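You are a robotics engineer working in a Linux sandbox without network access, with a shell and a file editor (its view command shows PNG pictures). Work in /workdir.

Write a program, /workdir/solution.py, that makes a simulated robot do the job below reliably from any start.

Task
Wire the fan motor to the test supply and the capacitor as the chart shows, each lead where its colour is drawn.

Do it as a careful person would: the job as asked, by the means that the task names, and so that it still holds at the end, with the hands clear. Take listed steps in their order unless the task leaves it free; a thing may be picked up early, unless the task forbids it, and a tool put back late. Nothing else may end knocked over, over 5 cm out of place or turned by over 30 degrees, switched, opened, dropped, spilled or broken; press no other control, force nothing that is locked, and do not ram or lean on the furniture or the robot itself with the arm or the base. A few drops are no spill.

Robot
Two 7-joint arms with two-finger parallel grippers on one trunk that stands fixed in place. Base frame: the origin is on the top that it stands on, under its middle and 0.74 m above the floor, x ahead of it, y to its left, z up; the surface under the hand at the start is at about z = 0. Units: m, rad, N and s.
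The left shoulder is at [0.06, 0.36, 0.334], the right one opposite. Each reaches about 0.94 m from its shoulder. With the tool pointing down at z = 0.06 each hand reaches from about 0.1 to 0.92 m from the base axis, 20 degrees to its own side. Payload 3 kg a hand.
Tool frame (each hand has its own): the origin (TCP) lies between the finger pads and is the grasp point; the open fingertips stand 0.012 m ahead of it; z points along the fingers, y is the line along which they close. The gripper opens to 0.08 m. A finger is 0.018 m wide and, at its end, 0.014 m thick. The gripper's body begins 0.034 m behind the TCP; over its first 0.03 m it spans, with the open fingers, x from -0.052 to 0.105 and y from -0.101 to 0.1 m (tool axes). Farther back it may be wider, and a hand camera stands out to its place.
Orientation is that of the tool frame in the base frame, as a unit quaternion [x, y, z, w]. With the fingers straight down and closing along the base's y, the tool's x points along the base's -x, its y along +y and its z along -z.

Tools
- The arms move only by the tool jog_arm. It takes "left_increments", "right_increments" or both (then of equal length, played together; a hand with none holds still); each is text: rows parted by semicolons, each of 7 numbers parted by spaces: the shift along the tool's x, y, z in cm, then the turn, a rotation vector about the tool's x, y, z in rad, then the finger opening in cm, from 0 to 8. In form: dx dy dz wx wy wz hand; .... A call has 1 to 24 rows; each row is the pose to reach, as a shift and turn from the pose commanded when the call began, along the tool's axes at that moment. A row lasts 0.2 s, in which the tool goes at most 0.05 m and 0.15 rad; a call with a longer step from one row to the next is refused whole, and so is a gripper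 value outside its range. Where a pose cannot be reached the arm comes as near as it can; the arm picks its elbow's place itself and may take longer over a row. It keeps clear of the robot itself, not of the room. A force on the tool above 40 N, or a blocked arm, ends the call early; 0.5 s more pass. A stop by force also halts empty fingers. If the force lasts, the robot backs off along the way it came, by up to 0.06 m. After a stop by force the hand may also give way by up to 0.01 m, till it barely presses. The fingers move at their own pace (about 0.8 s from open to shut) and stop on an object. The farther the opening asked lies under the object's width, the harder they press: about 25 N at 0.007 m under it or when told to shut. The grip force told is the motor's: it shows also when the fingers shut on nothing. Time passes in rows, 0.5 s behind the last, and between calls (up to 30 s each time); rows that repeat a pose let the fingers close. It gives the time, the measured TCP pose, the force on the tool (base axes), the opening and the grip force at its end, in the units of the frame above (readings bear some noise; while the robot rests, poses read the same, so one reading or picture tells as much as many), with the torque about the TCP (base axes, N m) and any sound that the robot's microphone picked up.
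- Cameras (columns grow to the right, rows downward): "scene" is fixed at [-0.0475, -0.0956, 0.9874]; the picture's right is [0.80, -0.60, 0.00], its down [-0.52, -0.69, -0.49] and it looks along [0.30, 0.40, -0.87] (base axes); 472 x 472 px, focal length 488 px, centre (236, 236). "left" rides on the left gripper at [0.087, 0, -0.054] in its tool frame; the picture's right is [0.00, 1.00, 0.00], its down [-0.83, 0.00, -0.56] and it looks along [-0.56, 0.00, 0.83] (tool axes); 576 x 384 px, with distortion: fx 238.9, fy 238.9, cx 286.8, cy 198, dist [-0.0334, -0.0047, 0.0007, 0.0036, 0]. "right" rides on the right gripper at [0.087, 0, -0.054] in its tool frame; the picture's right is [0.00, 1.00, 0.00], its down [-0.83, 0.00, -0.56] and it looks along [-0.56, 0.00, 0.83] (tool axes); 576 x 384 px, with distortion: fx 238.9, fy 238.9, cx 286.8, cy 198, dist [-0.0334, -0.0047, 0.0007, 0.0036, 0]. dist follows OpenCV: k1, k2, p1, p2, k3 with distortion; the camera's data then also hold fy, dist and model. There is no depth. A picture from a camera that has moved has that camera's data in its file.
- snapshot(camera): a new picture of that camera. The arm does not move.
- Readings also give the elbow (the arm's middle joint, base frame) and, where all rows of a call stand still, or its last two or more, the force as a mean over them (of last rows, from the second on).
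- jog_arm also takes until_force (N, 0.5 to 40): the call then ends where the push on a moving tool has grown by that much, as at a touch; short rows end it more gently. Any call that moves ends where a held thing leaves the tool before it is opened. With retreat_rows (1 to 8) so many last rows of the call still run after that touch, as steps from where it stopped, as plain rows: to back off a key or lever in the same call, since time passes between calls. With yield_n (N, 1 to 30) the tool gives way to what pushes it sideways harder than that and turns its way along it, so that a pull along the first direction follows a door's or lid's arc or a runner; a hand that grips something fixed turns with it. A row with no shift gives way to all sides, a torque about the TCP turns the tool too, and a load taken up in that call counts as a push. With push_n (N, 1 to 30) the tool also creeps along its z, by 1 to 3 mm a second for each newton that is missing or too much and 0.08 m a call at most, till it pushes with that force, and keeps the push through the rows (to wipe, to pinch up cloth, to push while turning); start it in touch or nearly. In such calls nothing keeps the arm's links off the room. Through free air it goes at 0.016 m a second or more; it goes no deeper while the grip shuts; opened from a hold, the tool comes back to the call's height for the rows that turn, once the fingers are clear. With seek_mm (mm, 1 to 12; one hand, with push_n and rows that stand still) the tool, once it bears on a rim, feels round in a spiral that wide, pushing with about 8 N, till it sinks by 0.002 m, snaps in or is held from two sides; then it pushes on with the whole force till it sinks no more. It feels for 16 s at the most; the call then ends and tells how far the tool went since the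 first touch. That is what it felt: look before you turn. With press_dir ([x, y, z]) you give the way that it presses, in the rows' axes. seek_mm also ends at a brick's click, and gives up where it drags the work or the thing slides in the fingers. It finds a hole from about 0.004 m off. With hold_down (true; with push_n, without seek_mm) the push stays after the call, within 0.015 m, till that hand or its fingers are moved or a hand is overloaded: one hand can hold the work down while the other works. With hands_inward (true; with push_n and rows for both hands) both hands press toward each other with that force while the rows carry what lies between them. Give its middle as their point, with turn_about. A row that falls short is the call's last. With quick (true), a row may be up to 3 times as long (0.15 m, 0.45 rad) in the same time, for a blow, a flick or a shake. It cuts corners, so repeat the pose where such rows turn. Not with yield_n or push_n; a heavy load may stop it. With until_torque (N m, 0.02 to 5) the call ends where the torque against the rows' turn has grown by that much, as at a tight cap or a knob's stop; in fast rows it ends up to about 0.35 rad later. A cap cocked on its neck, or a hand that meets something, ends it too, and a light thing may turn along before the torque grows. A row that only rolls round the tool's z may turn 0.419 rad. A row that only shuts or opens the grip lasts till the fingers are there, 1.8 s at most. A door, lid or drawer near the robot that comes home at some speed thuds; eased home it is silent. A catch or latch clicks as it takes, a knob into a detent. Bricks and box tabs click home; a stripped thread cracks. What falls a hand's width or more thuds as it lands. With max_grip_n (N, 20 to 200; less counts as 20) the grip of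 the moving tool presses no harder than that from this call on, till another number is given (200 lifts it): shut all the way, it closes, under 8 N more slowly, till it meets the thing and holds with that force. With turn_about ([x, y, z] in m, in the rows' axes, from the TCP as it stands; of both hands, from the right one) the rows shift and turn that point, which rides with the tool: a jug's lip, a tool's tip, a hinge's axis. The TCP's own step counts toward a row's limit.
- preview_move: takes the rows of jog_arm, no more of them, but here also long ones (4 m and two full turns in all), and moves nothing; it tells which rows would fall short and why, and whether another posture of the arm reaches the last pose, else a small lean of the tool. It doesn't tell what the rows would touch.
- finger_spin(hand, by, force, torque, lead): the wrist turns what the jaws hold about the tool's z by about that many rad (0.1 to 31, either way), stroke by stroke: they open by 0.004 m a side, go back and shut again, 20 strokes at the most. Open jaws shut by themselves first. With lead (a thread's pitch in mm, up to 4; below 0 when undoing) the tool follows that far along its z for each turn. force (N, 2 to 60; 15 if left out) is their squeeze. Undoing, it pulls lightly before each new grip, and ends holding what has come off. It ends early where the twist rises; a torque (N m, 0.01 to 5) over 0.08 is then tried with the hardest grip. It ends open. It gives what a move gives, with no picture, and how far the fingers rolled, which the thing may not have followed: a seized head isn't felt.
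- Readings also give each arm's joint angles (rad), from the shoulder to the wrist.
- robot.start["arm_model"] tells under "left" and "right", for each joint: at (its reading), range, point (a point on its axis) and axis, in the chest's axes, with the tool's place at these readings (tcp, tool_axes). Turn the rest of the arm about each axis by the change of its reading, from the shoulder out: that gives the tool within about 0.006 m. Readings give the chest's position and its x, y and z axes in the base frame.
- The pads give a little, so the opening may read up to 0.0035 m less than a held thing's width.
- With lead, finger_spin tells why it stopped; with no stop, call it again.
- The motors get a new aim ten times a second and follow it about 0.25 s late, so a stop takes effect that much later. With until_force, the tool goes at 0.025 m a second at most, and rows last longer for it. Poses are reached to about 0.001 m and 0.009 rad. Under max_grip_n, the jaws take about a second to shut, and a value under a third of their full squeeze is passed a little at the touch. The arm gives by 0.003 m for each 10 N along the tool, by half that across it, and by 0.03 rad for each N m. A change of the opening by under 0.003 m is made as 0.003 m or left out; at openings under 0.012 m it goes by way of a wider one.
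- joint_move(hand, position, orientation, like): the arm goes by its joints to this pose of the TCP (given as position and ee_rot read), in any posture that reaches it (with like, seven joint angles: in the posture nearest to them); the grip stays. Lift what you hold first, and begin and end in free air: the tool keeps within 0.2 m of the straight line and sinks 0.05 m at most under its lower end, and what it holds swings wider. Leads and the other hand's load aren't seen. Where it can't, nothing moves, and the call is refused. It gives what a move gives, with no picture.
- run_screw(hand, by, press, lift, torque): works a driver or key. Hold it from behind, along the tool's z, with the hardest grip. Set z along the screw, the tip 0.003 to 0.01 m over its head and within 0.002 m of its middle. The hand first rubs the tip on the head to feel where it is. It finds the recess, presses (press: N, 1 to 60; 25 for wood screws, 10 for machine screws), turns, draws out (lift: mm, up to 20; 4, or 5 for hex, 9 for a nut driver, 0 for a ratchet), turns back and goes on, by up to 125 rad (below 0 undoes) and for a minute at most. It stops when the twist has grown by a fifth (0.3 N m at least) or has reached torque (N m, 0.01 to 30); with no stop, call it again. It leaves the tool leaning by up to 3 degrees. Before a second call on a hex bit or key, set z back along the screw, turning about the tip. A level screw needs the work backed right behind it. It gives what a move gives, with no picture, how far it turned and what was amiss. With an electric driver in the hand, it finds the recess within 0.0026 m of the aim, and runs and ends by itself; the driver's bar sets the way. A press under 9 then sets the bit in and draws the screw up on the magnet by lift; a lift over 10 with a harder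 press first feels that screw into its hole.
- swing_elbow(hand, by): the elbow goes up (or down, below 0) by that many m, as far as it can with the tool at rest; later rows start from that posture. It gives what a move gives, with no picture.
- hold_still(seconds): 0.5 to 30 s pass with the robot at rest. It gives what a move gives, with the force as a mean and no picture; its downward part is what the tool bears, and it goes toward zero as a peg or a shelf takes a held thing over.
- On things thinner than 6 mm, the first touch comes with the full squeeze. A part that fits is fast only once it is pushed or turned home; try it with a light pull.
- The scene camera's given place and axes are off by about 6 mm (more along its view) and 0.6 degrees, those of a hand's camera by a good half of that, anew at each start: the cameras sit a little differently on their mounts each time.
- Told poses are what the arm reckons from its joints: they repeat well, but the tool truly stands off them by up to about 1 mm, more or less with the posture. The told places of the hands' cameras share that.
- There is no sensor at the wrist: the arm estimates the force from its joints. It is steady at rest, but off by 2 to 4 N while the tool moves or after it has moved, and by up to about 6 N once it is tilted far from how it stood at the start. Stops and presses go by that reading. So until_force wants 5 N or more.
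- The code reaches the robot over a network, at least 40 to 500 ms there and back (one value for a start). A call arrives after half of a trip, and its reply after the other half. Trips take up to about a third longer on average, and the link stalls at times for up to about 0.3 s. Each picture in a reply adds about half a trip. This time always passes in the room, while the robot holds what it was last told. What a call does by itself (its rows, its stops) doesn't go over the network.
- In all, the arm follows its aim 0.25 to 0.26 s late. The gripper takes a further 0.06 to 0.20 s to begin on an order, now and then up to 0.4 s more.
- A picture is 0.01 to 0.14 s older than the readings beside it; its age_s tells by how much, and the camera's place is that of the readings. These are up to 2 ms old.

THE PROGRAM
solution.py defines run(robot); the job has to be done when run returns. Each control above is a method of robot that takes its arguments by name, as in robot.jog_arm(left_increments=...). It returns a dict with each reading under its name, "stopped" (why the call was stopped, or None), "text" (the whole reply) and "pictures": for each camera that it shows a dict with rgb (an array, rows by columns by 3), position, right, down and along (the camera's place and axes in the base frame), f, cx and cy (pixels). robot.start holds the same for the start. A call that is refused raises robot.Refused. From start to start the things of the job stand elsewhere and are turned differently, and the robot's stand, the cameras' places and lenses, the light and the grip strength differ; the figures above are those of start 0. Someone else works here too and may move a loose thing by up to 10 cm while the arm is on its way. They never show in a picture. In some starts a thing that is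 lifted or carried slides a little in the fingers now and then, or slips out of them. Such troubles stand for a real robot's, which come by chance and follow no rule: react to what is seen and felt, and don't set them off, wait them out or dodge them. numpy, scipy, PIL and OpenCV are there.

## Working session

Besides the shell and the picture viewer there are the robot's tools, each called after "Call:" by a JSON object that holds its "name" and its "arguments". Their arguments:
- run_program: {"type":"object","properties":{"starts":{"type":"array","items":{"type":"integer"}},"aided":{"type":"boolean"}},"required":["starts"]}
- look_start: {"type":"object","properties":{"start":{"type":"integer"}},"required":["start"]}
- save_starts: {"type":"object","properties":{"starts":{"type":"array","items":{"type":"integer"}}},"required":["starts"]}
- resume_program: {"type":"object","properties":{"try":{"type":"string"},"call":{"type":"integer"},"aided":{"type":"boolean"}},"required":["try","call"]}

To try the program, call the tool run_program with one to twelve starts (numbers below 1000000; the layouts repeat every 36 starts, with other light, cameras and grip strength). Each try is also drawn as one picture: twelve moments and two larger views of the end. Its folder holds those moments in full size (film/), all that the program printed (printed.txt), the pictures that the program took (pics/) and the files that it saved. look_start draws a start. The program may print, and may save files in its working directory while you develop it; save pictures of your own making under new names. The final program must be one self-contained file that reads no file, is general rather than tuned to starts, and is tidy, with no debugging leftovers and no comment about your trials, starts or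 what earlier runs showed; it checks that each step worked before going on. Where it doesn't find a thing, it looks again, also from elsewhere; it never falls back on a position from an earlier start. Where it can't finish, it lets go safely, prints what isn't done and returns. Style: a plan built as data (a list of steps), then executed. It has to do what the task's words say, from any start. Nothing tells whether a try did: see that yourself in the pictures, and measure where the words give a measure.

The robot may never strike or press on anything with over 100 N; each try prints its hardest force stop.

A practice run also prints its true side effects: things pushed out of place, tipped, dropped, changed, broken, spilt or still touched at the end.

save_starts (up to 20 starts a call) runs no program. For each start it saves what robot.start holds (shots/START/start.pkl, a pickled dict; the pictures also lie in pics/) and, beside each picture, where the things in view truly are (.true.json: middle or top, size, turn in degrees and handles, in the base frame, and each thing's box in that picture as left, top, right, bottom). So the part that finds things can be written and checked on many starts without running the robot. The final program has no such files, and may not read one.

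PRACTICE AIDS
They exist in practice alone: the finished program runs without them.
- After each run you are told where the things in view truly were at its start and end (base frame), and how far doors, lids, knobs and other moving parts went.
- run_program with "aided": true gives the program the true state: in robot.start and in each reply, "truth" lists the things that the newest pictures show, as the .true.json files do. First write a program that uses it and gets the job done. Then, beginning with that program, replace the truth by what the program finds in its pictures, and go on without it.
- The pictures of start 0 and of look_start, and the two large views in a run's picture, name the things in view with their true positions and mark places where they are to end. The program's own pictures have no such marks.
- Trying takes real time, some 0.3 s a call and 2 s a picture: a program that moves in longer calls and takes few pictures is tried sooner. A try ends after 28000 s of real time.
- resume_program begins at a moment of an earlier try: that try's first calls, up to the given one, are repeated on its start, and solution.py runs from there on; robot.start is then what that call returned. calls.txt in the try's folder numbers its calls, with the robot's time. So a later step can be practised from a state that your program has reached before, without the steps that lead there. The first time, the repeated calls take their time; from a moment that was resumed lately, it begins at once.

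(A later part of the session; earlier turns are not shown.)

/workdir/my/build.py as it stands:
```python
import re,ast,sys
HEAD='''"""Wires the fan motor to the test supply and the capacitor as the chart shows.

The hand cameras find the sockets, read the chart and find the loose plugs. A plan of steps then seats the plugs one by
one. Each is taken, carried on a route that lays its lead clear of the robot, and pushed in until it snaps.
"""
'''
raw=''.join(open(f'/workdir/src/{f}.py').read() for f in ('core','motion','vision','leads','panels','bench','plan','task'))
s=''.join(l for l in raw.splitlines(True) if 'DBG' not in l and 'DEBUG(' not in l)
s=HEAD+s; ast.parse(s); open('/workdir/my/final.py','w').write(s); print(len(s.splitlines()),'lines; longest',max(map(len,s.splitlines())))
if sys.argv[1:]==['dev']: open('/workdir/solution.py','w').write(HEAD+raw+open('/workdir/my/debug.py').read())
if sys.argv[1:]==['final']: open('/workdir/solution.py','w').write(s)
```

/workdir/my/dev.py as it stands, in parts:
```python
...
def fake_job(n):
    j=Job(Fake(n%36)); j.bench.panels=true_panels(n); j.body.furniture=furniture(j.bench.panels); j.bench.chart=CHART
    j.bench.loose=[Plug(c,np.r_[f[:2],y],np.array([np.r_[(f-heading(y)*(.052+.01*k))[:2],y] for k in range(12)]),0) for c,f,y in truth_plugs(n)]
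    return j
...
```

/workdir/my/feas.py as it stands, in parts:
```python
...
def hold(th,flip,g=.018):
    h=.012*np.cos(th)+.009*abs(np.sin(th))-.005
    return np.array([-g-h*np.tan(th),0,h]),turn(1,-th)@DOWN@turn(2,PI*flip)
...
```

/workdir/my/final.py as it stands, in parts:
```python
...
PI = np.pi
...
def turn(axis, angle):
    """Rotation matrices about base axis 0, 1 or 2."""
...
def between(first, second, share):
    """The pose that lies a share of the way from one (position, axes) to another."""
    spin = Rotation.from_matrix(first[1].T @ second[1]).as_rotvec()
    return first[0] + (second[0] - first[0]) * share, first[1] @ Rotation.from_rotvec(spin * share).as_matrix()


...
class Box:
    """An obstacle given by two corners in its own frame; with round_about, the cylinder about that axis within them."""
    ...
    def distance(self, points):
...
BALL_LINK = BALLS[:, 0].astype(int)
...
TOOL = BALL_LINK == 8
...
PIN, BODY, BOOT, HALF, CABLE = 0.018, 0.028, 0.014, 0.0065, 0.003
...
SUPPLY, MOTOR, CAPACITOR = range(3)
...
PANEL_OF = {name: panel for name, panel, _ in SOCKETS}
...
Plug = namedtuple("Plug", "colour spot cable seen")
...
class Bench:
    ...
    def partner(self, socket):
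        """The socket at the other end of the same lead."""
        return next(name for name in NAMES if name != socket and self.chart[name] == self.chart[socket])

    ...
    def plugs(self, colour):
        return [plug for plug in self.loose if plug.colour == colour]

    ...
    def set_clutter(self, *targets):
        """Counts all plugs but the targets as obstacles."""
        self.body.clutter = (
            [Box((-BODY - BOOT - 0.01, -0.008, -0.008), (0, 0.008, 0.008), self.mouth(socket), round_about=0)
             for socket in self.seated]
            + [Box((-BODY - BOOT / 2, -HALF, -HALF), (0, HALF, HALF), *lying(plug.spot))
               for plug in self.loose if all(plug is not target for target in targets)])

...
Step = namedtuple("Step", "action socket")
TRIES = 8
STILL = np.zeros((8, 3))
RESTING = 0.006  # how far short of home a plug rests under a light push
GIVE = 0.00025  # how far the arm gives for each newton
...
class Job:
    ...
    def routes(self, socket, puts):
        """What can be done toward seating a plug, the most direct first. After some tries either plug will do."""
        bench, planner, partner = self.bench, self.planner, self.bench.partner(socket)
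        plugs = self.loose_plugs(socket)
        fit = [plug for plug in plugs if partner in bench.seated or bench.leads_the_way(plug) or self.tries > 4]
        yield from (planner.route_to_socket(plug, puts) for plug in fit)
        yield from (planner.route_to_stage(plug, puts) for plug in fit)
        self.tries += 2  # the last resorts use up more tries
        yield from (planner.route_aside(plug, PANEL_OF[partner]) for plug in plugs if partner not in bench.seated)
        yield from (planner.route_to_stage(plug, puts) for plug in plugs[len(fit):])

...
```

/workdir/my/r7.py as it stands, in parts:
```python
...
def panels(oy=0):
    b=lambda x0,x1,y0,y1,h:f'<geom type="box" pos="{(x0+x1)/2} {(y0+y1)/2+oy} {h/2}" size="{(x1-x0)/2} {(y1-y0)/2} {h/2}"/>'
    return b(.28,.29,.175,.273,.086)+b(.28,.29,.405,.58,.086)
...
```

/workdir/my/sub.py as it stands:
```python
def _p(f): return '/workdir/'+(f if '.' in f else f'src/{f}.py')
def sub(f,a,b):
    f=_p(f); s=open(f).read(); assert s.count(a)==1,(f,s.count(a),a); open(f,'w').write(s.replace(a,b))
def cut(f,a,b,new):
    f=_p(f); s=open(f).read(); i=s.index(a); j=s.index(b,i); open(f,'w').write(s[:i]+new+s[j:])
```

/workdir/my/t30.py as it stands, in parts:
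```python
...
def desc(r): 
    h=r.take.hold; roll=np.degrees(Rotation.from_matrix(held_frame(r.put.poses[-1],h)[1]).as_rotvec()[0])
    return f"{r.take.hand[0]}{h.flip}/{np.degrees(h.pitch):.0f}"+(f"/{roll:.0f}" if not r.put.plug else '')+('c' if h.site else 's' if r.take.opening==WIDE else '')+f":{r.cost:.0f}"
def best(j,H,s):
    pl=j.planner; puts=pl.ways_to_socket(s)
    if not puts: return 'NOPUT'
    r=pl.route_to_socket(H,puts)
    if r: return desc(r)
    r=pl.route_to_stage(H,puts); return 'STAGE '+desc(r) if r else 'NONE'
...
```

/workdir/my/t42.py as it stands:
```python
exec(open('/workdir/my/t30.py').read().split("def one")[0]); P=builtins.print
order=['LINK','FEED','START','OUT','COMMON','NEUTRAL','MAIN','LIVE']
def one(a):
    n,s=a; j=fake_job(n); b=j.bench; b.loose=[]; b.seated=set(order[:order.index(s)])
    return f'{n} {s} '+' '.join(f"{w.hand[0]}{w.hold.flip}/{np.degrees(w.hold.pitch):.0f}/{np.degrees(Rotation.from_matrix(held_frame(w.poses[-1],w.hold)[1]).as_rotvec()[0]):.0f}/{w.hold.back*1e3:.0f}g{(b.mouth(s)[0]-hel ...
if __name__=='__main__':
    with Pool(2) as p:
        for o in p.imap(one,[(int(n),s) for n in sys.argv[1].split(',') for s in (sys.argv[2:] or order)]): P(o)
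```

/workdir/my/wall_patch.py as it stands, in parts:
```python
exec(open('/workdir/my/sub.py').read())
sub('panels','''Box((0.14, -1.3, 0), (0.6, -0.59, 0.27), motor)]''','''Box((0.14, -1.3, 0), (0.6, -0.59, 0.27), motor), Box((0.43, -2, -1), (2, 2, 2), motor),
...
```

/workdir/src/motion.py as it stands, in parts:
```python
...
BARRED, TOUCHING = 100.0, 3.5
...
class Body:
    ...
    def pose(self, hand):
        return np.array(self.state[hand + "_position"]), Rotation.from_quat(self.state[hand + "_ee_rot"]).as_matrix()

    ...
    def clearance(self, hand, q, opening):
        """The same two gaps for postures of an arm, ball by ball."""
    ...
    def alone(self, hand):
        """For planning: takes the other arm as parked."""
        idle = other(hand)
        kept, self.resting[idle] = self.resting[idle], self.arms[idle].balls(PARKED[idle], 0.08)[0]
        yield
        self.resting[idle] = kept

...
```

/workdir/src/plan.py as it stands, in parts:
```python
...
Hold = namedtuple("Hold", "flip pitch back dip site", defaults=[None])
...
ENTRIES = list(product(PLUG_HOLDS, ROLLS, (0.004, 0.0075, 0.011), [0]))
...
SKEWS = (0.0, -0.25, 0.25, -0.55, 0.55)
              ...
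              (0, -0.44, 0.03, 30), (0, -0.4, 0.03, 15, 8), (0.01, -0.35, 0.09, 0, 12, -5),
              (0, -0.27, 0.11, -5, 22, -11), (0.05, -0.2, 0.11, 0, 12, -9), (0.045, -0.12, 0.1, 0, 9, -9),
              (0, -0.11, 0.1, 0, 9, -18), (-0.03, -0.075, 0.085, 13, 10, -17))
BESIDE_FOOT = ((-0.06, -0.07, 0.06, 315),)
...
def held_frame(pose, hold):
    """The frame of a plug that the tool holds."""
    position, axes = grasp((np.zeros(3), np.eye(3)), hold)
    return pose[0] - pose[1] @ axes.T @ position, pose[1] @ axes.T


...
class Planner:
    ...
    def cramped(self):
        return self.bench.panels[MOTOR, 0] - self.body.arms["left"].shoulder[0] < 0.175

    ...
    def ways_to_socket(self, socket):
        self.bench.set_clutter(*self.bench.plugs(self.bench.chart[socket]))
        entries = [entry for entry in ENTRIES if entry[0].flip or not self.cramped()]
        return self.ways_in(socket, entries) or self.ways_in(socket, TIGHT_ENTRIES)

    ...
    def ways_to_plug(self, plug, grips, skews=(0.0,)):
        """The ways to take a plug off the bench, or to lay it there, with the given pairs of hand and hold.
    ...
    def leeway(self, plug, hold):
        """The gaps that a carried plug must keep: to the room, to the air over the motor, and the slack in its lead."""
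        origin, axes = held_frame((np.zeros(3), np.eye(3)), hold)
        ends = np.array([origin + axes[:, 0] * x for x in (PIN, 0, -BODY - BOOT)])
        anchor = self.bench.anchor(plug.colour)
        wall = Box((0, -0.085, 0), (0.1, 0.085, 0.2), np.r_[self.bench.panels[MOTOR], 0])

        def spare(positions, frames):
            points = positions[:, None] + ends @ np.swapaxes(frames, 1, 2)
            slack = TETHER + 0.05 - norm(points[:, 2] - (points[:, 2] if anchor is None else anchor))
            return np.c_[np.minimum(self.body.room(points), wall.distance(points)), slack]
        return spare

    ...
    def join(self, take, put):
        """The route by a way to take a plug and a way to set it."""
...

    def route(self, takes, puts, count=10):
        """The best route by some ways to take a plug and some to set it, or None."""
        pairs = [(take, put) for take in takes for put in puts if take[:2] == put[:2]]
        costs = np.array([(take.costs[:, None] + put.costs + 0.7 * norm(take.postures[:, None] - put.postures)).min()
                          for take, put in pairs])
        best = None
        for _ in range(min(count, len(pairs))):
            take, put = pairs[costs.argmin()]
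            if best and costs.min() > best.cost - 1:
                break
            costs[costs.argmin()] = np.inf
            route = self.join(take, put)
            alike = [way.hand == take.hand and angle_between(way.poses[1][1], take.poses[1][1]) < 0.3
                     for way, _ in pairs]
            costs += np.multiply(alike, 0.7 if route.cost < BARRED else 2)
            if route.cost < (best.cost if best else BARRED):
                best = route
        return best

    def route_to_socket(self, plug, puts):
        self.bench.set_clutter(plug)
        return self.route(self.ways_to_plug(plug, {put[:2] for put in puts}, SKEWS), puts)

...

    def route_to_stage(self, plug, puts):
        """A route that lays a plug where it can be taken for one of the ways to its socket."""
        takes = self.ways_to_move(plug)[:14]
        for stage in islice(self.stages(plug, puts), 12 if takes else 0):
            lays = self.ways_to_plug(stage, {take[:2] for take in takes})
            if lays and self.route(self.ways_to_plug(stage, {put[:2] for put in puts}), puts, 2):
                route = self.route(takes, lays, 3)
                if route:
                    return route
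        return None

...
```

```bash
cd /workdir && export OMP_NUM_THREADS=1 && cat > my/t93.py <<'E'
exec(open('/workdir/my/t30.py').read().split("def one")[0]); P=builtins.print
from scipy.optimize import minimize
j=fake_job(27); b=j.bench; pl=j.planner; body=j.body; b.loose=[]; arm=body.arms['left']; b.set_clutter()
H=Plug('yellow',np.array([.3,.1,1]),np.zeros((0,3)),0)
def one(a):
  pitch,back=a; hold=Hold(1,np.radians(pitch),back,.004); lee=pl.leeway(H,hold); out=[]
  q=np.array([-1.15,.06,.3,2.88,-2.66,-.42,-1.31])
  with body.alone('left'):
    def parts(q):
        own,room=body.clearance('left',q[None],.013); l=lee(*arm.pose(q[None]))[0,:3]
        return np.r_[own[0][BALL_LINK>5],room[0][TOOL],l,.15*(q-arm.range[:,0]),.15*(arm.range[:,1]-q)]
    def pin(q): o,a=held_frame(arm.pose(q),hold); return o+a[:,0]*PIN
    for s in (-.05,-.035,-.02,-.01,0,.01,.02,.04):
        f=lambda x:(pin(x[:7])-[.21,.455,0])@[-.707,.707,0]-s
        q0=q.copy()
        r=minimize(lambda x:-100*x[7]+.3*((x[:7]-q0)**2).sum(),np.r_[q,0],method='SLSQP',constraints=[dict(type='eq',fun=lambda x:100*f(x)),dict(type='ineq',fun=lambda x:100*(parts(x[:7])-x[7]))],options=dict(maxiter=40)); q=r.x[:7]
        o,a=held_frame(arm.pose(q),hold)
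        out.append(f'{pitch} {back} {s} gap {r.x[7]*1e3:.1f} front {((o-[.21,.54,0])*1e3).round()} {Rotation.from_matrix(a).as_euler("ZYX",degrees=True).round()} {q.round(2)}')
  return '\n'.join(out)
with Pool(2) as p:
    for o in p.imap(one,[(20,.016),(20,.024),(8,.005),(20,.006)]): P(o)
E
time python my/t93.py; python my/t42.py 27 LINK START FEED OUT
```

```text
20 0.016 -0.05 gap 25.9 front [  29. -122.   88.] [ 31.  26. -13.] [-1.07  0.06  0.32  2.86 -2.69 -0.4  -0.55]
20 0.016 -0.035 gap 20.5 front [  15. -113.   92.] [ 30.  27. -14.] [-1.06  0.06  0.23  2.86 -2.73 -0.44 -0.6 ]
20 0.016 -0.02 gap 15.4 front [  -1. -107.   90.] [ 26.  29. -17.] [-1.02  0.1   0.09  2.85 -2.76 -0.47 -0.72]
20 0.016 -0.01 gap 12.0 front [ -11. -104.   88.] [ 28.  32. -17.] [-0.95  0.13 -0.    2.84 -2.78 -0.5  -0.68]
20 0.016 0 gap 10.1 front [ -20. -100.   84.] [ 31.  34. -17.] [-0.89  0.16 -0.1   2.83 -2.79 -0.51 -0.65]
20 0.016 0.01 gap 11.6 front [-24. -91.  82.] [ 35.  34. -16.] [-0.88  0.16 -0.15  2.82 -2.79 -0.5  -0.64]
20 0.016 0.02 gap 14.6 front [-26. -81.  78.] [ 39.  33. -15.] [-0.91  0.17 -0.18  2.82 -2.76 -0.48 -0.66]
20 0.016 0.04 gap 21.7 front [-32. -61.  67.] [ 46.  32. -13.] [-0.96  0.19 -0.23  2.82 -2.72 -0.43 -0.69]
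20 0.024 -0.05 gap 24.4 front [  32. -117.   89.] [ 26.  25. -13.] [-1.1   0.03  0.33  2.87 -2.7  -0.41 -0.65]
20 0.024 -0.035 gap 18.9 front [  16. -110.   87.] [ 23.  27. -16.] [-1.09  0.07  0.21  2.86 -2.74 -0.45 -0.75]
20 0.024 -0.02 gap 13.4 front [   1. -105.   84.] [ 26.  30. -17.] [-1.    0.12  0.07  2.84 -2.77 -0.49 -0.7 ]
20 0.024 -0.01 gap 10.3 front [  -9. -102.   81.] [ 28.  33. -17.] [-0.91  0.15 -0.04  2.83 -2.79 -0.51 -0.66]
20 0.024 0 gap 8.3 front [-18. -98.  78.] [ 31.  36. -17.] [-0.84  0.18 -0.13  2.82 -2.81 -0.52 -0.62]
20 0.024 0.01 gap 9.9 front [-22. -89.  75.] [ 35.  35. -16.] [-0.84  0.18 -0.19  2.82 -2.8  -0.51 -0.62]
20 0.024 0.02 gap 12.9 front [-24. -79.  71.] [ 39.  35. -15.] [-0.88  0.19 -0.2   2.81 -2.78 -0.49 -0.63]
20 0.024 0.04 gap 20.0 front [-30. -59.  60.] [ 46.  33. -13.] [-0.9   0.22 -0.27  2.8  -2.73 -0.44 -0.66]
8 0.005 -0.05 gap 24.4 front [  28. -109.  113.] [-0.  4. -8.] [-1.1  -0.07  0.35  2.87 -2.7  -0.41 -1.15]
8 0.005 -0.035 gap 21.7 front [  10. -108.  111.] [  3.   6. -10.] [-1.16 -0.05  0.33  2.89 -2.72 -0.43 -1.16]
8 0.005 -0.02 gap 18.9 front [  -8. -103.  107.] [ -3.   5. -13.] [-1.23 -0.    0.26  2.89 -2.74 -0.45 -1.38]
8 0.005 -0.01 gap 16.6 front [ -20. -102.   76.] [  1.   8. -23.] [-1.18  0.27  0.1   2.79 -2.75 -0.47 -1.38]
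8 0.005 0 gap 16.7 front [-29. -98.  56.] [  3.  13. -25.] [-1.02  0.37 -0.05  2.74 -2.75 -0.46 -1.33]
8 0.005 0.01 gap 18.0 front [-35. -90.  63.] [  4.  19. -16.] [-0.5   0.3  -0.44  2.77 -2.74 -0.46 -1.19]
8 0.005 0.02 gap 19.5 front [-36. -78.  71.] [ 6. 23. -5.] [ 0.19  0.32 -0.96  2.8  -2.73 -0.45 -1.06]
8 0.005 0.04 gap 18.6 front [-34. -49.  89.] [ 9. 28. 19.] [ 0.9   0.6  -1.34  2.8  -2.74 -0.45 -0.79]
20 0.006 -0.05 gap 24.4 front [  29. -109.  110.] [ 0. 16. -9.] [-1.11 -0.07  0.36  2.87 -2.7  -0.41 -1.12]
20 0.006 -0.035 gap 23.0 front [  13. -117.  101.] [ 32.  25. -12.] [-1.13 -0.    0.33  2.88 -2.71 -0.42 -0.56]
20 0.006 -0.02 gap 18.0 front [  -4. -110.   96.] [ 26.  27. -16.] [-1.12  0.07  0.2   2.86 -2.74 -0.46 -0.74]
20 0.006 -0.01 gap 14.3 front [ -14. -107.   95.] [ 28.  29. -17.] [-1.07  0.1   0.11  2.85 -2.77 -0.48 -0.71]
20 0.006 0 gap 12.6 front [ -22. -102.   92.] [ 31.  32. -17.] [-1.02  0.13  0.01  2.84 -2.78 -0.49 -0.69]
20 0.006 0.01 gap 13.8 front [-26. -93.  89.] [ 35.  32. -17.] [-1.    0.14 -0.06  2.83 -2.77 -0.48 -0.68]
20 0.006 0.02 gap 16.9 front [-29. -83.  85.] [ 39.  31. -16.] [-1.01  0.15 -0.1   2.83 -2.75 -0.46 -0.69]
20 0.006 0.04 gap 22.8 front [-34. -63.  88.] [ 46.  27. -14.] [-1.04  0.09 -0.18  2.86 -2.71 -0.42 -0.74]
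27 LINK l1/35/-40/16g11n0r7o35:1.7 l1/20/-15/16g11n0r6o11:1.7 l1/20/-20/24g11n0r9o14:2.3 l1/35/-30/16g11n0r13o21:2.9
27 START l1/8/-12/5g4n0r2o6:4.2 l1/4/-12/11g4n0r4o5:4.3 l1/6/-12/8g4n0r3o6:4.3 l1/4/-8/8g4n0r3o5:5.0 l1/10/-12/2g4n0r3o6:5.2 l1/12/-12/2g4n0r4o3:6.6 l1/8/-8/5g4n0r4o2:7.8 l1/6/-4/2g4n0r2o3:7.9
27 FEED r1/12/48/2g4n0r3o4:11.1 r1/10/48/5g4n0r3o3:11.1 r1/8/48/8g4n0r4o3:11.7 r1/10/44/2g4n0r2o2:12.1 l1/8/48/8g4n0r4o3:12.8 r1/6/48/11g4n0r1o2:13.1 l1/6/48/11g4n0r1o2:14.2
27 OUT r1/6/40/20g4n0r6o5:3.7 r1/11/40/16g4n0r7o5:3.8 r1/0/40/24g4n0r5o6:4.0 l1/11/40/16g4n0r7o5:7.3 l1/0/40/24g4n0r5o6:7.7 l1/6/40/20g4n0r6o5:7.8 r1/11/46/12g11n0r3o8:7.9 r1/6/46/20g11n0r5o6:8.5 r1/20/46/12g4n0r2o7:9.4 l1/0/46/24g11n0r5o7:9.7 r1/0/46/24g11n0r5o7:9.7 l1/11/46/12g11n0r3o8:9.7 l1/6/46/20g11n0r5o6:9.8 l1/20/46/12g4n0r2o7:10.2
real	0m4.995s
user	0m8.492s
sys	0m0.173s
```

```bash
cd /workdir && awk '/^GO/{n++} n==2' runs/064_start317/log.txt | grep -v "DBG   route" | cut -c1-140 | head -48 | tail -32; echo; awk '/^GO/{n++} n==1' runs/064_start262/log.txt | grep -v "DBG   route\|trace" | cut -c1-260 | head -24
```

```text
DBG trace g 10,14,13/118,-20,21 -1,23,0.7/14.0,90
DBG sweep True 1 0.25 [ 0.21 -0.09 -0.19 -0.01  0.09  0.03 -0.07] [0.122 0.114 0.126] None
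DBG trace g 16,8,32/102,-6,1 9,8,2.0/158.0,51
DBG sweep True 8 0.16 [-0.15 -0.11  0.12  0.01  0.08 -0.04 -0.1 ] [0.162 0.052 0.326] None
DBG trace g 16,-4,43/90,6,3 14,-12,8.8/150.0,3
DBG sweep True 8 0.2 [-0.19 -0.19  0.06  0.02  0.14 -0.09 -0.14] [ 0.157 -0.067  0.438] None
DBG trace g 16,-2,29/83,3,5 14,-15,2.5/139.0,37
DBG sweep True 8 0.07 [ 0.03  0.06 -0.   -0.   -0.04  0.03  0.04] [ 0.157 -0.046  0.304] None
DBG trace g 17,2,23/77,4,4 10,-14,0.9/175.0,75
DBG sweep True 3 0.17 [ 0.09  0.18 -0.06 -0.02 -0.12  0.11  0.12] [ 0.168 -0.008  0.242] None
DBG trace g 19,6,15/63,3,-3 10,-14,0.9/154.0,77
DBG sweep True 4 0.18 [ 0.15  0.18 -0.15 -0.03 -0.16  0.14  0.11] [0.172 0.032 0.164] None
DBG trace g 20,7,10/52,4,-9 10,-14,0.9/85.0,76
DBG sweep True 3 0.16 [ 0.16  0.08 -0.17 -0.01 -0.08  0.07  0.06] [0.183 0.051 0.115] None
DBG trace g 21,8,7/42,2,-12 10,-14,0.9/85.0,75
DBG sweep True 2 0.2 [ 0.19 -0.02 -0.18  0.    0.04 -0.02 -0.02] [0.192 0.06  0.08 ] None
DBG trace g 22,12,3/12,6,-2 11,-18,1.0/105.0,73
DBG sweep True 5 0.21 [ 0.06 -0.   -0.07  0.07  0.27 -0.01 -0.29] [0.19  0.114 0.045] None
DBG trace g 24,20,11/-5,21,-7 19,-16,7.4/-180.0,98
DBG sweep False 7 0.19 [-0.23 -0.06  0.21  0.02  0.17 -0.03 -0.16] [0.218 0.207 0.126] stopped in row 10 (left hand): the force on the tool 
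DBG trace g 24,21,11/-6,21,-6 17,-2,0.8/125.0,90
DBG sweep False 1 0.23 [-0.24 -0.08  0.19  0.03  0.14 -0.04 -0.18] [0.219 0.218 0.127] None
DBG trace g 23,18,10/-1,17,-4 17,-2,0.9/127.0,90
DBG sweep True 2 0.2 [ 0.04  0.06  0.   -0.03 -0.14  0.02  0.17] [0.211 0.178 0.121] None
DBG trace g 22,10,3/17,4,-5 17,-2,0.7/108.0,90
DBG sweep True 6 0.12 [ 0.03 -0.03 -0.02 -0.01 -0.04 -0.03  0.06] [0.192 0.095 0.038] None
DBG trace g 22,9,3/22,2,-8 17,-2,0.7/105.0,90
DBG sweep True 1 0.18 [ 0.16 -0.16 -0.13 -0.06 -0.15 -0.16  0.23] [0.193 0.079 0.036] None
DBG trace g 18,6,15/64,3,-3 17,-4,0.7/97.0,90
DBG sweep True 8 0.15 [-0.16 -0.11  0.17  0.01  0.12 -0.07 -0.09] [0.17  0.034 0.164] None
DBG trace g 17,2,23/77,4,3 17,-4,0.8/-167.0,83
DBG sweep True 4 0.18 [-0.15 -0.17  0.12  0.02  0.14 -0.09 -0.12] [ 0.168 -0.007  0.242] None

GO yellow(0.151,0.226,75) l1/20/-20/24 skew -> socket cost 23.5 t 140 snap 9
DBG note 10 yel(0.101,0.238,76)28 yel(0.152,0.224,74)28 blu(0.250,0.141,93)9 blu(0.197,0.136,96)16
DBG aim [ 1.1 -1.6 -0.4] 1.04
   grip inhand [ 1.3  0.2 -0.3] tilt 90 w 0.0118 t 182.6
DBG sweep True 1 0.11 [ 0.13 -0.03 -0.14 -0.02  0.12  0.03 -0.14] [0.144 0.199 0.044] None
DBG sweep True 1 0.38 [ 0.25 -0.03 -0.29 -0.07  0.33  0.04 -0.37] [0.162 0.164 0.047] None
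DBG sweep True 1 0.7 [-0.25  0.18  0.15 -0.15  0.51 -0.18 -0.65] [0.166 0.116 0.052] None
DBG sweep True 1 0.04 [ 0.16  0.01 -0.17 -0.   -0.02  0.    0.  ] [0.16  0.084 0.076] None
DBG sweep True 1 0.25 [ 0.28  0.06 -0.3   0.01 -0.09 -0.06  0.07] [0.152 0.103 0.1  ] None
DBG sweep True 1 0.1 [ 0.1   0.06 -0.11  0.   -0.06 -0.02  0.04] [0.154 0.11  0.129] None
DBG sweep True 1 0.17 [ 0.19  0.07 -0.2   0.   -0.06 -0.02  0.06] [0.158 0.1   0.161] None
DBG sweep True 1 0.13 [ 0.14 -0.01 -0.14  0.    0.01 -0.   -0.  ] [0.158 0.085 0.193] None
DBG sweep True 1 0.22 [ 0.34 -0.39 -0.36  0.    0.24  0.   -0.3 ] [0.16  0.072 0.227] None
DBG refused left [-0.52, 0.18, 1.76, 2.41, -0.1, 1.59, -0.29] [-0.18, -0.21, 1.4, 2.41, 0.14, 1.6, -0.6] [0.031, 0.079] it found no way there; nothing moved
DBG sweep True 1 0.68 [ 0.56 -0.68 -0.64  0.    0.38 -0.01 -0.5 ] [0.161 0.06  0.262] None
DBG refused left [-0.6, 0.33, 1.9, 2.37, -0.2, 1.66, -0.15] [-0.04, -0.36, 1.26, 2.37, 0.18, 1.66, -0.65] [0.031, 0.089] it found no way there; nothing moved
DBG refused left [-0.6, 0.33, 1.9, 2.37, -0.2, 1.66, -0.15] [-0.16, -0.18, 1.37, 2.41, 0.12, 1.6, -0.57] [0.031, 0.089] it found no way there; nothing moved
DBG sweep True 1 0.38 [ 0.37 -0.36 -0.39  0.    0.22  0.   -0.27] [0.16  0.072 0.228] None
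DBG refused left [-0.52, 0.18, 1.76, 2.41, -0.1, 1.59, -0.29] [-0.15, -0.18, 1.37, 2.41, 0.13, 1.6, -0.57] [0.031, 0.079] it found no way there; nothing moved
DBG sweep True 3 0.01 [ 0.04  0.03 -0.05 -0.   -0.04 -0.01  0.03] [0.153 0.11  0.129] None
DBG sweep True 1 0.05 [ 0.01  0.01 -0.01  0.   -0.01 -0.02 -0.  ] [0.152 0.103 0.099] None
DBG sweep True 1 0.07 [-0.09 -0.01  0.09 -0.    0.    0.01  0.01] [0.159 0.084 0.076] None
DBG sweep True 1 0.26 [-0.22  0.08  0.19 -0.02  0.07 -0.08 -0.11] [0.167 0.117 0.051] None
DBG sweep True 1 0.77 [ 0.08 -0.01 -0.1  -0.03  0.12  0.02 -0.14] [0.163 0.164 0.045] None
```

```bash
cd /workdir && export OMP_NUM_THREADS=1 && cat > my/x2.py <<'E'
V=int(os.environ['V'])
ROUND_FOOT=ROUND_FOOT[:9]+{1:((0.035,-0.125,.09,22,22,-12),(-0.018,-0.102,.084,30,32,-17),(-0.032,-0.075,.075,30,28,-15)),
2:((0.035,-0.125,.095,15,18,-12),(-0.018,-0.104,.085,25,28,-17),(-0.033,-0.085,.078,28,27,-16)),
3:((0.035,-0.125,.09,25,22,-12),(0,-.108,.09,28,28,-17),(-0.02,-0.1,.084,31,34,-17),(-0.028,-0.08,.078,36,32,-15),(-0.034,-0.06,.075,25,20,-15))}[V]
E
sed -i "s/^C={'t'/C={'u':[(27,'LINK',[],(.335,.148,48)),(27,'START',['LINK','FEED'],(.3,.137,85))],'t'/" my/t92.py
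for v in 1 2 3; do echo V$v; V=$v X=my/x2.py K=2 python my/t92.py u; done
```

```text
V1
27 LINK l1/20/-15:7 b16 put1.7 lee -1 pin -1@[211. 459.  74.] own 8 room 14 leg 85 dq 0.25 16.4s
27 LINK l1/20/-20:9 b24 put2.3 lee -4 pin -4@[214. 461.  68.] own 6 room 13 leg 97 dq 0.27 12.4s
27 START l1/8/-12:9 b5 put4.2 lee 5 pin 5@[205. 454.  84.] own 8 room 13 leg 63 dq 0.24 5.4s
27 START l1/4/-12:167 b11 put4.3 lee -26 pin 4@[209. 645. 130.] own 7 room 11 leg 181 dq 0.74 6.8s
V2
27 LINK l1/20/-15:7 b16 put1.7 lee -1 pin -1@[211. 459.  75.] own 8 room 14 leg 84 dq 0.23 14.6s
27 LINK l1/20/-20:15 b24 put2.3 lee -3 pin -3@[213. 460.  66.] own 6 room 12 leg 92 dq 0.27 6.2s
27 START l1/8/-12:9 b5 put4.2 lee 6 pin 6@[204. 483.  71.] own 8 room 13 leg 41 dq 0.21 4.5s
27 START l1/4/-12:10 b11 put4.3 lee 5 pin 5@[205. 454.  82.] own 7 room 11 leg 49 dq 0.20 6.7s
V3
27 LINK l1/20/-15:7 b16 put1.7 lee -1 pin -1@[211. 459.  75.] own 9 room 15 leg 83 dq 0.24 14.9s
27 LINK l1/20/-20:9 b24 put2.3 lee -4 pin -4@[214. 462.  69.] own 6 room 13 leg 95 dq 0.27 15.4s
27 START l1/8/-12:9 b5 put4.2 lee 4 pin 4@[206. 455.  86.] own 8 room 15 leg 70 dq 0.24 4.8s
27 START l1/4/-12:167 b11 put4.3 lee -24 pin 3@[207. 640. 127.] own 7 room 11 leg 177 dq 0.71 5.8s
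```

```bash
cd /workdir && export OMP_NUM_THREADS=1 && python - <<'E'
exec(open('/workdir/my/sub.py').read())
sub('plan','''        wall = Box((0, -0.085, 0), (0.1, 0.085, 0.2), np.r_[self.bench.panels[MOTOR], 0])
''','''        corner = np.r_[self.bench.panels[MOTOR] - (0, 0.085), 0]
        fender = Box((0, -0.03, 0), (0.02, 0.01, 0.09), corner, turn(2, PI / 4))
        walls = [Box((0, 0, 0), (0.1, 0.17, 0.2), corner)] + [fender] * self.cramped()
''')
sub('plan','''            return np.c_[np.minimum(self.body.room(points), wall.distance(points)), slack]''','''            return np.c_[np.min([self.body.room(points)] + [wall.distance(points) for wall in walls], 0), slack]''')
sub('plan','''        return self.bench.panels[MOTOR, 0] - self.body.arms["left"].shoulder[0] < 0.175''','''        """Whether the panels stand so close to the left arm's foot that the hand barely passes between."""
        return bool(self.bench.panels[MOTOR, 0] - self.body.arms["left"].shoulder[0] < 0.175)''')
E
echo V0; K=2 python my/t92.py u; for v in 2; do echo V$v; V=$v X=my/x2.py K=2 python my/t92.py u; done; python my/t42.py 27 COMMON MAIN NEUTRAL LIVE
```

```text
V0
27 LINK l1/20/-15:7 b16 put1.7 lee 1 pin 3@[208. 453.  79.] own 9 room 14 leg 82 dq 0.29 12.9s
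27 LINK l1/20/-20:10 b24 put2.3 lee 0 pin 2@[209. 453.  65.] own 8 room 14 leg 84 dq 0.32 14.7s
27 START l1/8/-12:10 b5 put4.2 lee 6 pin 6@[204. 483.  71.] own 8 room 13 leg 59 dq 0.29 4.2s
27 START l1/4/-12:10 b11 put4.3 lee 5 pin 6@[204. 484.  71.] own 7 room 11 leg 64 dq 0.26 4.3s
V2
27 LINK l1/20/-15:8 b16 put1.7 lee 5 pin 6@[206. 450.  66.] own 6 room 13 leg 70 dq 0.20 15.6s
27 LINK l1/20/-20:115 b24 put2.3 lee 4 pin 6@[207. 450.  60.] own 5 room 12 leg 73 dq 0.24 6.4s
27 START l1/8/-12:9 b5 put4.2 lee 6 pin 6@[204. 483.  71.] own 8 room 13 leg 40 dq 0.22 5.0s
27 START l1/4/-12:10 b11 put4.3 lee 6 pin 6@[204. 484.  71.] own 7 room 11 leg 43 dq 0.21 4.9s
27 COMMON l1/35/0/16g11n0r13o57:0.4 l1/20/0/20g11n0r13o61:0.5 l1/20/-10/20g11n0r11o75:1.2 l1/35/-10/16g11n0r13o69:1.2 l1/11/-15/16g11n0r3o88:1.9 l1/6/-15/20g11n0r1o89:2.8
27 MAIN l1/20/-10/16g11n0r6o40:1.1 l1/35/-10/16g11n0r5o31:1.4 l1/35/0/16g11n0r8o17:1.7 l1/20/0/16g11n0r8o24:2.3
27 NEUTRAL l1/35/-10/16g11n0r13o142:0.3 l1/35/0/16g11n0r13o130:0.6 l1/20/0/16g11n0r3o135:1.4 l1/20/-10/16g11n0r2o148:1.7
27 LIVE l1/35/-10/16g11n0r11o182:0.2 l1/35/-15/16g11n0r12o188:0.3 l1/20/-40/20g11n0r12o228:0.8 l1/20/0/16g11n0r3o174:1.1 l1/11/-40/16g11n0r5o232:1.4 l1/11/-46/16g11n0r4o242:5.6 l1/6/-46/22g11n0r5o242:5.7
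```

```bash
cd /workdir && export OMP_NUM_THREADS=1 && python - <<'E'
exec(open('/workdir/my/sub.py').read())
sub('plan','''(0, -0.27, 0.11, -5, 22, -11), (0.05, -0.2, 0.11, 0, 12, -9), (0.045, -0.12, 0.1, 0, 9, -9),
              (0, -0.11, 0.1, 0, 9, -18), (-0.03, -0.075, 0.085, 13, 10, -17))''','''(0, -0.27, 0.11, -5, 22, -11), (0.05, -0.2, 0.11, 0, 12, -9), (0.035, -0.125, 0.095, 15, 18, -12),
              (-0.018, -0.104, 0.085, 25, 28, -17), (-0.033, -0.085, 0.078, 28, 27, -16))''')
sub('plan','''        entries = [entry for entry in ENTRIES if entry[0].flip or not self.cramped()]
''','''        longest = 0.016 if PANEL_OF[socket] == MOTOR else BODY
        entries = [entry for entry in ENTRIES if entry[0].flip and entry[0].back <= longest or not self.cramped()]
''')
sub('plan','''    def route(self, takes, puts, count=10):''','''    def route(self, takes, puts, count=10, limit=BARRED):''')
sub('plan','''            if route.cost < (best.cost if best else BARRED):
''','''            if route.cost < (best.cost if best else min(limit + put.costs.min(), BARRED)):
''')
sub('plan','''    def route_to_socket(self, plug, puts):
        self.bench.set_clutter(plug)
        return self.route(self.ways_to_plug(plug, {put[:2] for put in puts}, SKEWS), puts)''','''    def route_to_socket(self, plug, puts, limit=BARRED):
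        self.bench.set_clutter(plug)
        return self.route(self.ways_to_plug(plug, {put[:2] for put in puts}, SKEWS), puts, limit=limit)''')
sub('plan','''    def route_to_stage(self, plug, puts):''','''    def route_to_stage(self, plug, puts, limit=BARRED):''')
sub('plan','''{put[:2] for put in puts}), puts, 2):''','''{put[:2] for put in puts}), puts, 2, limit):''')
sub('task','''        yield from (planner.route_to_socket(plug, puts) for plug in fit)
        yield from (planner.route_to_stage(plug, puts) for plug in fit)
''','''        for limit in (SMOOTH, BARRED) if planner.cramped() and self.tries < 4 else (BARRED,):
            yield from (planner.route_to_socket(plug, puts, limit) for plug in fit)
            yield from (planner.route_to_stage(plug, puts, limit) for plug in fit)
''')
sub('task','''TRIES = 8
''','''TRIES = 8
SMOOTH = 10.0  # where room is short, a plug is moved into the open rather than taken by a route that costs more
''')
E
grep -n "^BODY\|BODY =\|BODY," src/*.py | head -3
cat > my/t94.py <<'E'
exec(open('/workdir/my/t30.py').read().split("def one")[0]); P=builtins.print
def one(n):
    global print
    L=[]; print=lambda *a:L.append(' '.join(map(str,a[2:])))
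    j=fake_job(n); b=j.bench; pl=j.planner; t=time.time(); H=sorted(b.plugs('yellow'),key=b.leads_the_way,reverse=True)[0]
    puts=pl.ways_to_socket('LINK'); r=pl.route_to_socket(H,puts,SMOOTH) or pl.route_to_stage(H,puts,SMOOTH)
    return '\n'.join(L)+f'\n{n} {r and desc(r)} {r and r.put.plug and r.put.plug.spot} {time.time()-t:.0f}s'
with Pool(2) as p:
    for o in p.imap(one,[10,27,29]): P(o,flush=True)
E
time python my/t94.py; python my/t42.py 27 LINK
```

```text
src/leads.py:6:PIN, BODY, BOOT, HALF, CABLE = 0.018, 0.028, 0.014, 0.0065, 0.003
src/leads.py:12:                   + [(-BODY, y, -1, 0, 1) for y in (-0.006, 0.006)])
[0.152 0.224 1.292] left 1 20 0.016 None cost 3.0 1.7 128.3 73
[0.152 0.224 1.292] left 1 35 0.016 None cost 4.6 1.7 178.2 73
[0.152 0.224 1.292] left 1 35 0.016 None cost 4.2 1.7 184.6 72
[0.152 0.224 1.292] left 1 35 0.016 None cost 6.3 1.7 254.9 74
[0.152 0.224 1.292] left 1 20 0.012 None cost 2.9 2.5 119.8 73
[0.152 0.224 1.292] left 1 35 0.016 None cost 4.2 2.9 225.5 72
[0.152 0.224 1.292] left 1 35 0.016 None cost 4.6 2.9 220.8 73
[0.152 0.224 1.292] left 1 35 0.016 None cost 6.3 2.9 278.7 74
[0.152 0.224 1.292] left 1 20 0.016 None cost 5.3 1.7 177.8 72
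[0.32  0.135 1.571] left 1 20 0.016 None cost 0.2 1.7 5.6 71
[0.32  0.135 1.571] left 1 20 0.012 None cost 0.2 2.5 5.5 71
[0.152 0.224 1.292] right 0 20 0.012 None cost 1.4 1.1 1.6 12
10 r0/20:4 [0.32   0.135  1.5708] 121s
[0.106 0.21  0.942] left 1 35 0.016 None cost 6.9 1.7 161.3 72
[0.106 0.21  0.942] left 1 35 0.016 None cost 6.9 2.9 227.7 72
[0.17  0.135 1.047] left 1 20 0.016 None cost 1.7 1.7 7.5 73
[0.17  0.135 1.047] left 1 20 0.012 None cost 1.8 2.5 7.2 73
[0.106 0.21  0.942] left 1 0 0.0 [-0.06  0.    0.  ] cost 3.9 0.6 110.5 7
[0.106 0.21  0.942] right 1 0 0.0 [-0.06  0.    0.  ] cost 6.8 1.5 123.0 7
[0.12  0.16  2.094] left 1 20 0.016 None cost 5.4 1.7 14.4 73
[ 0.17   0.135 -0.   ] left 1 20 0.016 None cost 2.7 1.7 115.6 78
[ 0.17   0.135 -0.   ] left 1 20 0.012 None cost 2.3 2.5 115.2 78
[0.17  0.11  2.094] left 1 35 0.016 None cost 0.3 1.7 169.8 73
[0.17  0.11  2.094] left 1 20 0.016 None cost 0.6 1.7 5.6 73
[0.106 0.21  0.942] left 0 0 0.0 [-0.06  0.    0.  ] cost 4.2 0.9 110.2 13
[0.106 0.21  0.942] left 1 0 0.0 [-0.06  0.    0.  ] cost 3.9 0.9 111.4 13
[0.106 0.21  0.942] left 1 40 0.012 None cost 7.1 0.8 10.9 11
27 l1/40s:19 [0.17   0.11   2.0944] 87s
[0.17  0.135 1.571] left 1 20 0.016 None cost 1.2 1.7 6.2 70
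[0.17  0.135 1.571] left 1 20 0.012 None cost 1.2 2.5 111.6 70
[0.043 0.245 1.466] right 0 20 0.022 None cost 3.7 1.5 126.9 10
[0.043 0.245 1.466] left 0 20 0.022 None cost 5.5 1.2 129.3 12
[0.043 0.245 1.466] right 0 20 0.022 None cost 6.4 1.5 109.8 10
[0.145 0.21  1.571] left 1 35 0.016 None cost 1.7 1.7 185.4 71
[0.145 0.21  1.571] left 1 35 0.016 None cost 1.7 2.9 209.9 71
[0.095 0.16  2.618] left 1 35 0.016 None cost 1.4 1.7 283.8 76
[0.095 0.16  2.618] left 1 20 0.016 None cost 2.2 1.7 216.7 76
[0.145 0.11  2.618] left 1 35 0.016 None cost 0.2 1.7 185.3 76
[0.145 0.11  2.618] left 1 35 0.016 None cost 0.2 2.9 231.6 75
[0.22  0.085 1.571] left 1 20 0.016 None cost 0.2 1.7 5.5 70
[0.22  0.085 1.571] left 1 20 0.012 None cost 0.1 2.5 5.5 70
[0.043 0.245 1.466] right 0 20 0.022 None cost 3.7 1.3 163.7 12
[0.043 0.245 1.466] left 0 20 0.022 None cost 5.5 0.3 125.6 14
[0.043 0.245 1.466] right 0 20 0.022 None cost 6.4 1.3 169.0 12
[0.345 0.135 1.571] left 1 20 0.016 None cost 0.2 1.7 5.5 72
[0.345 0.135 1.571] left 1 20 0.012 None cost 0.2 2.5 5.4 72
[0.043 0.245 1.466] right 0 20 0.022 None cost 3.7 1.3 126.9 16
[0.043 0.245 1.466] left 0 20 0.022 None cost 5.5 0.3 7.0 18
[0.043 0.245 1.466] right 0 20 0.022 None cost 8.9 1.3 3.2 18
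29 l0/20s:13 [0.345  0.135  1.5708] 129s
27 LINK l1/35/-40/16g11n0r7o35:1.7 l1/20/-15/16g11n0r6o11:1.7 l1/20/-10/12g11n0r6o7:2.5 l1/35/-30/16g11n0r13o21:2.9
real	3m36.198s
user	4m58.822s
sys	0m31.438s
```

```bash
cd /workdir && export OMP_NUM_THREADS=1 && python - <<'E'
exec(open('/workdir/my/sub.py').read())
sub('plan','''        longest = 0.016 if PANEL_OF[socket] == MOTOR else BODY
        entries = [entry for entry in ENTRIES if entry[0].flip and entry[0].back <= longest or not self.cramped()]
''','''        entries = ENTRIES
        if self.cramped():
            past_foot = PANEL_OF[self.bench.partner(socket)] == CAPACITOR
            entries = [(hold, *rest) for hold, *rest in entries
                       if hold.flip and not (past_foot and (hold.back > 0.016 or hold.pitch > 0.5))]
''')
sub('plan','''                route = self.route(takes, lays, 3)''','''                route = self.route(takes, lays, 3, limit + 4)''')
E
ls -l --time-style=full-iso runs/064_start*/log.txt | cut -c30-120; time python my/t94.py | grep -v "^\["
```

```text
5 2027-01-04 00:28:40.364834513 +0000 runs/064_start243/log.txt
1 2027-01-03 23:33:43.338351377 +0000 runs/064_start245/log.txt
2 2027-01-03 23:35:44.772977125 +0000 runs/064_start262/log.txt
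4 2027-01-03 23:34:56.088979311 +0000 runs/064_start279/log.txt
6 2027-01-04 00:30:24.220829849 +0000 runs/064_start281/log.txt
8 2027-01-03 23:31:41.388988055 +0000 runs/064_start298/log.txt
4 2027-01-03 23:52:04.562325283 +0000 runs/064_start315/log.txt
9 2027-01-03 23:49:23.536940355 +0000 runs/064_start317/log.txt
8 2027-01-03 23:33:48.197013108 +0000 runs/064_start334/log.txt
10 r0/20:4 [0.32   0.135  1.5708] 44s
27 r0/20s:8 [0.245  0.16   1.0472] 92s
29 l0/20s:13 [0.345  0.135  1.5708] 101s
real	2m25.979s
user	3m32.618s
sys	0m20.717s
```

```bash
cd /workdir && python my/build.py dev && echo "PATIENCE=1450" >> solution.py && cp -r src bak/src_065
```

```text
1888 lines; longest 120
```

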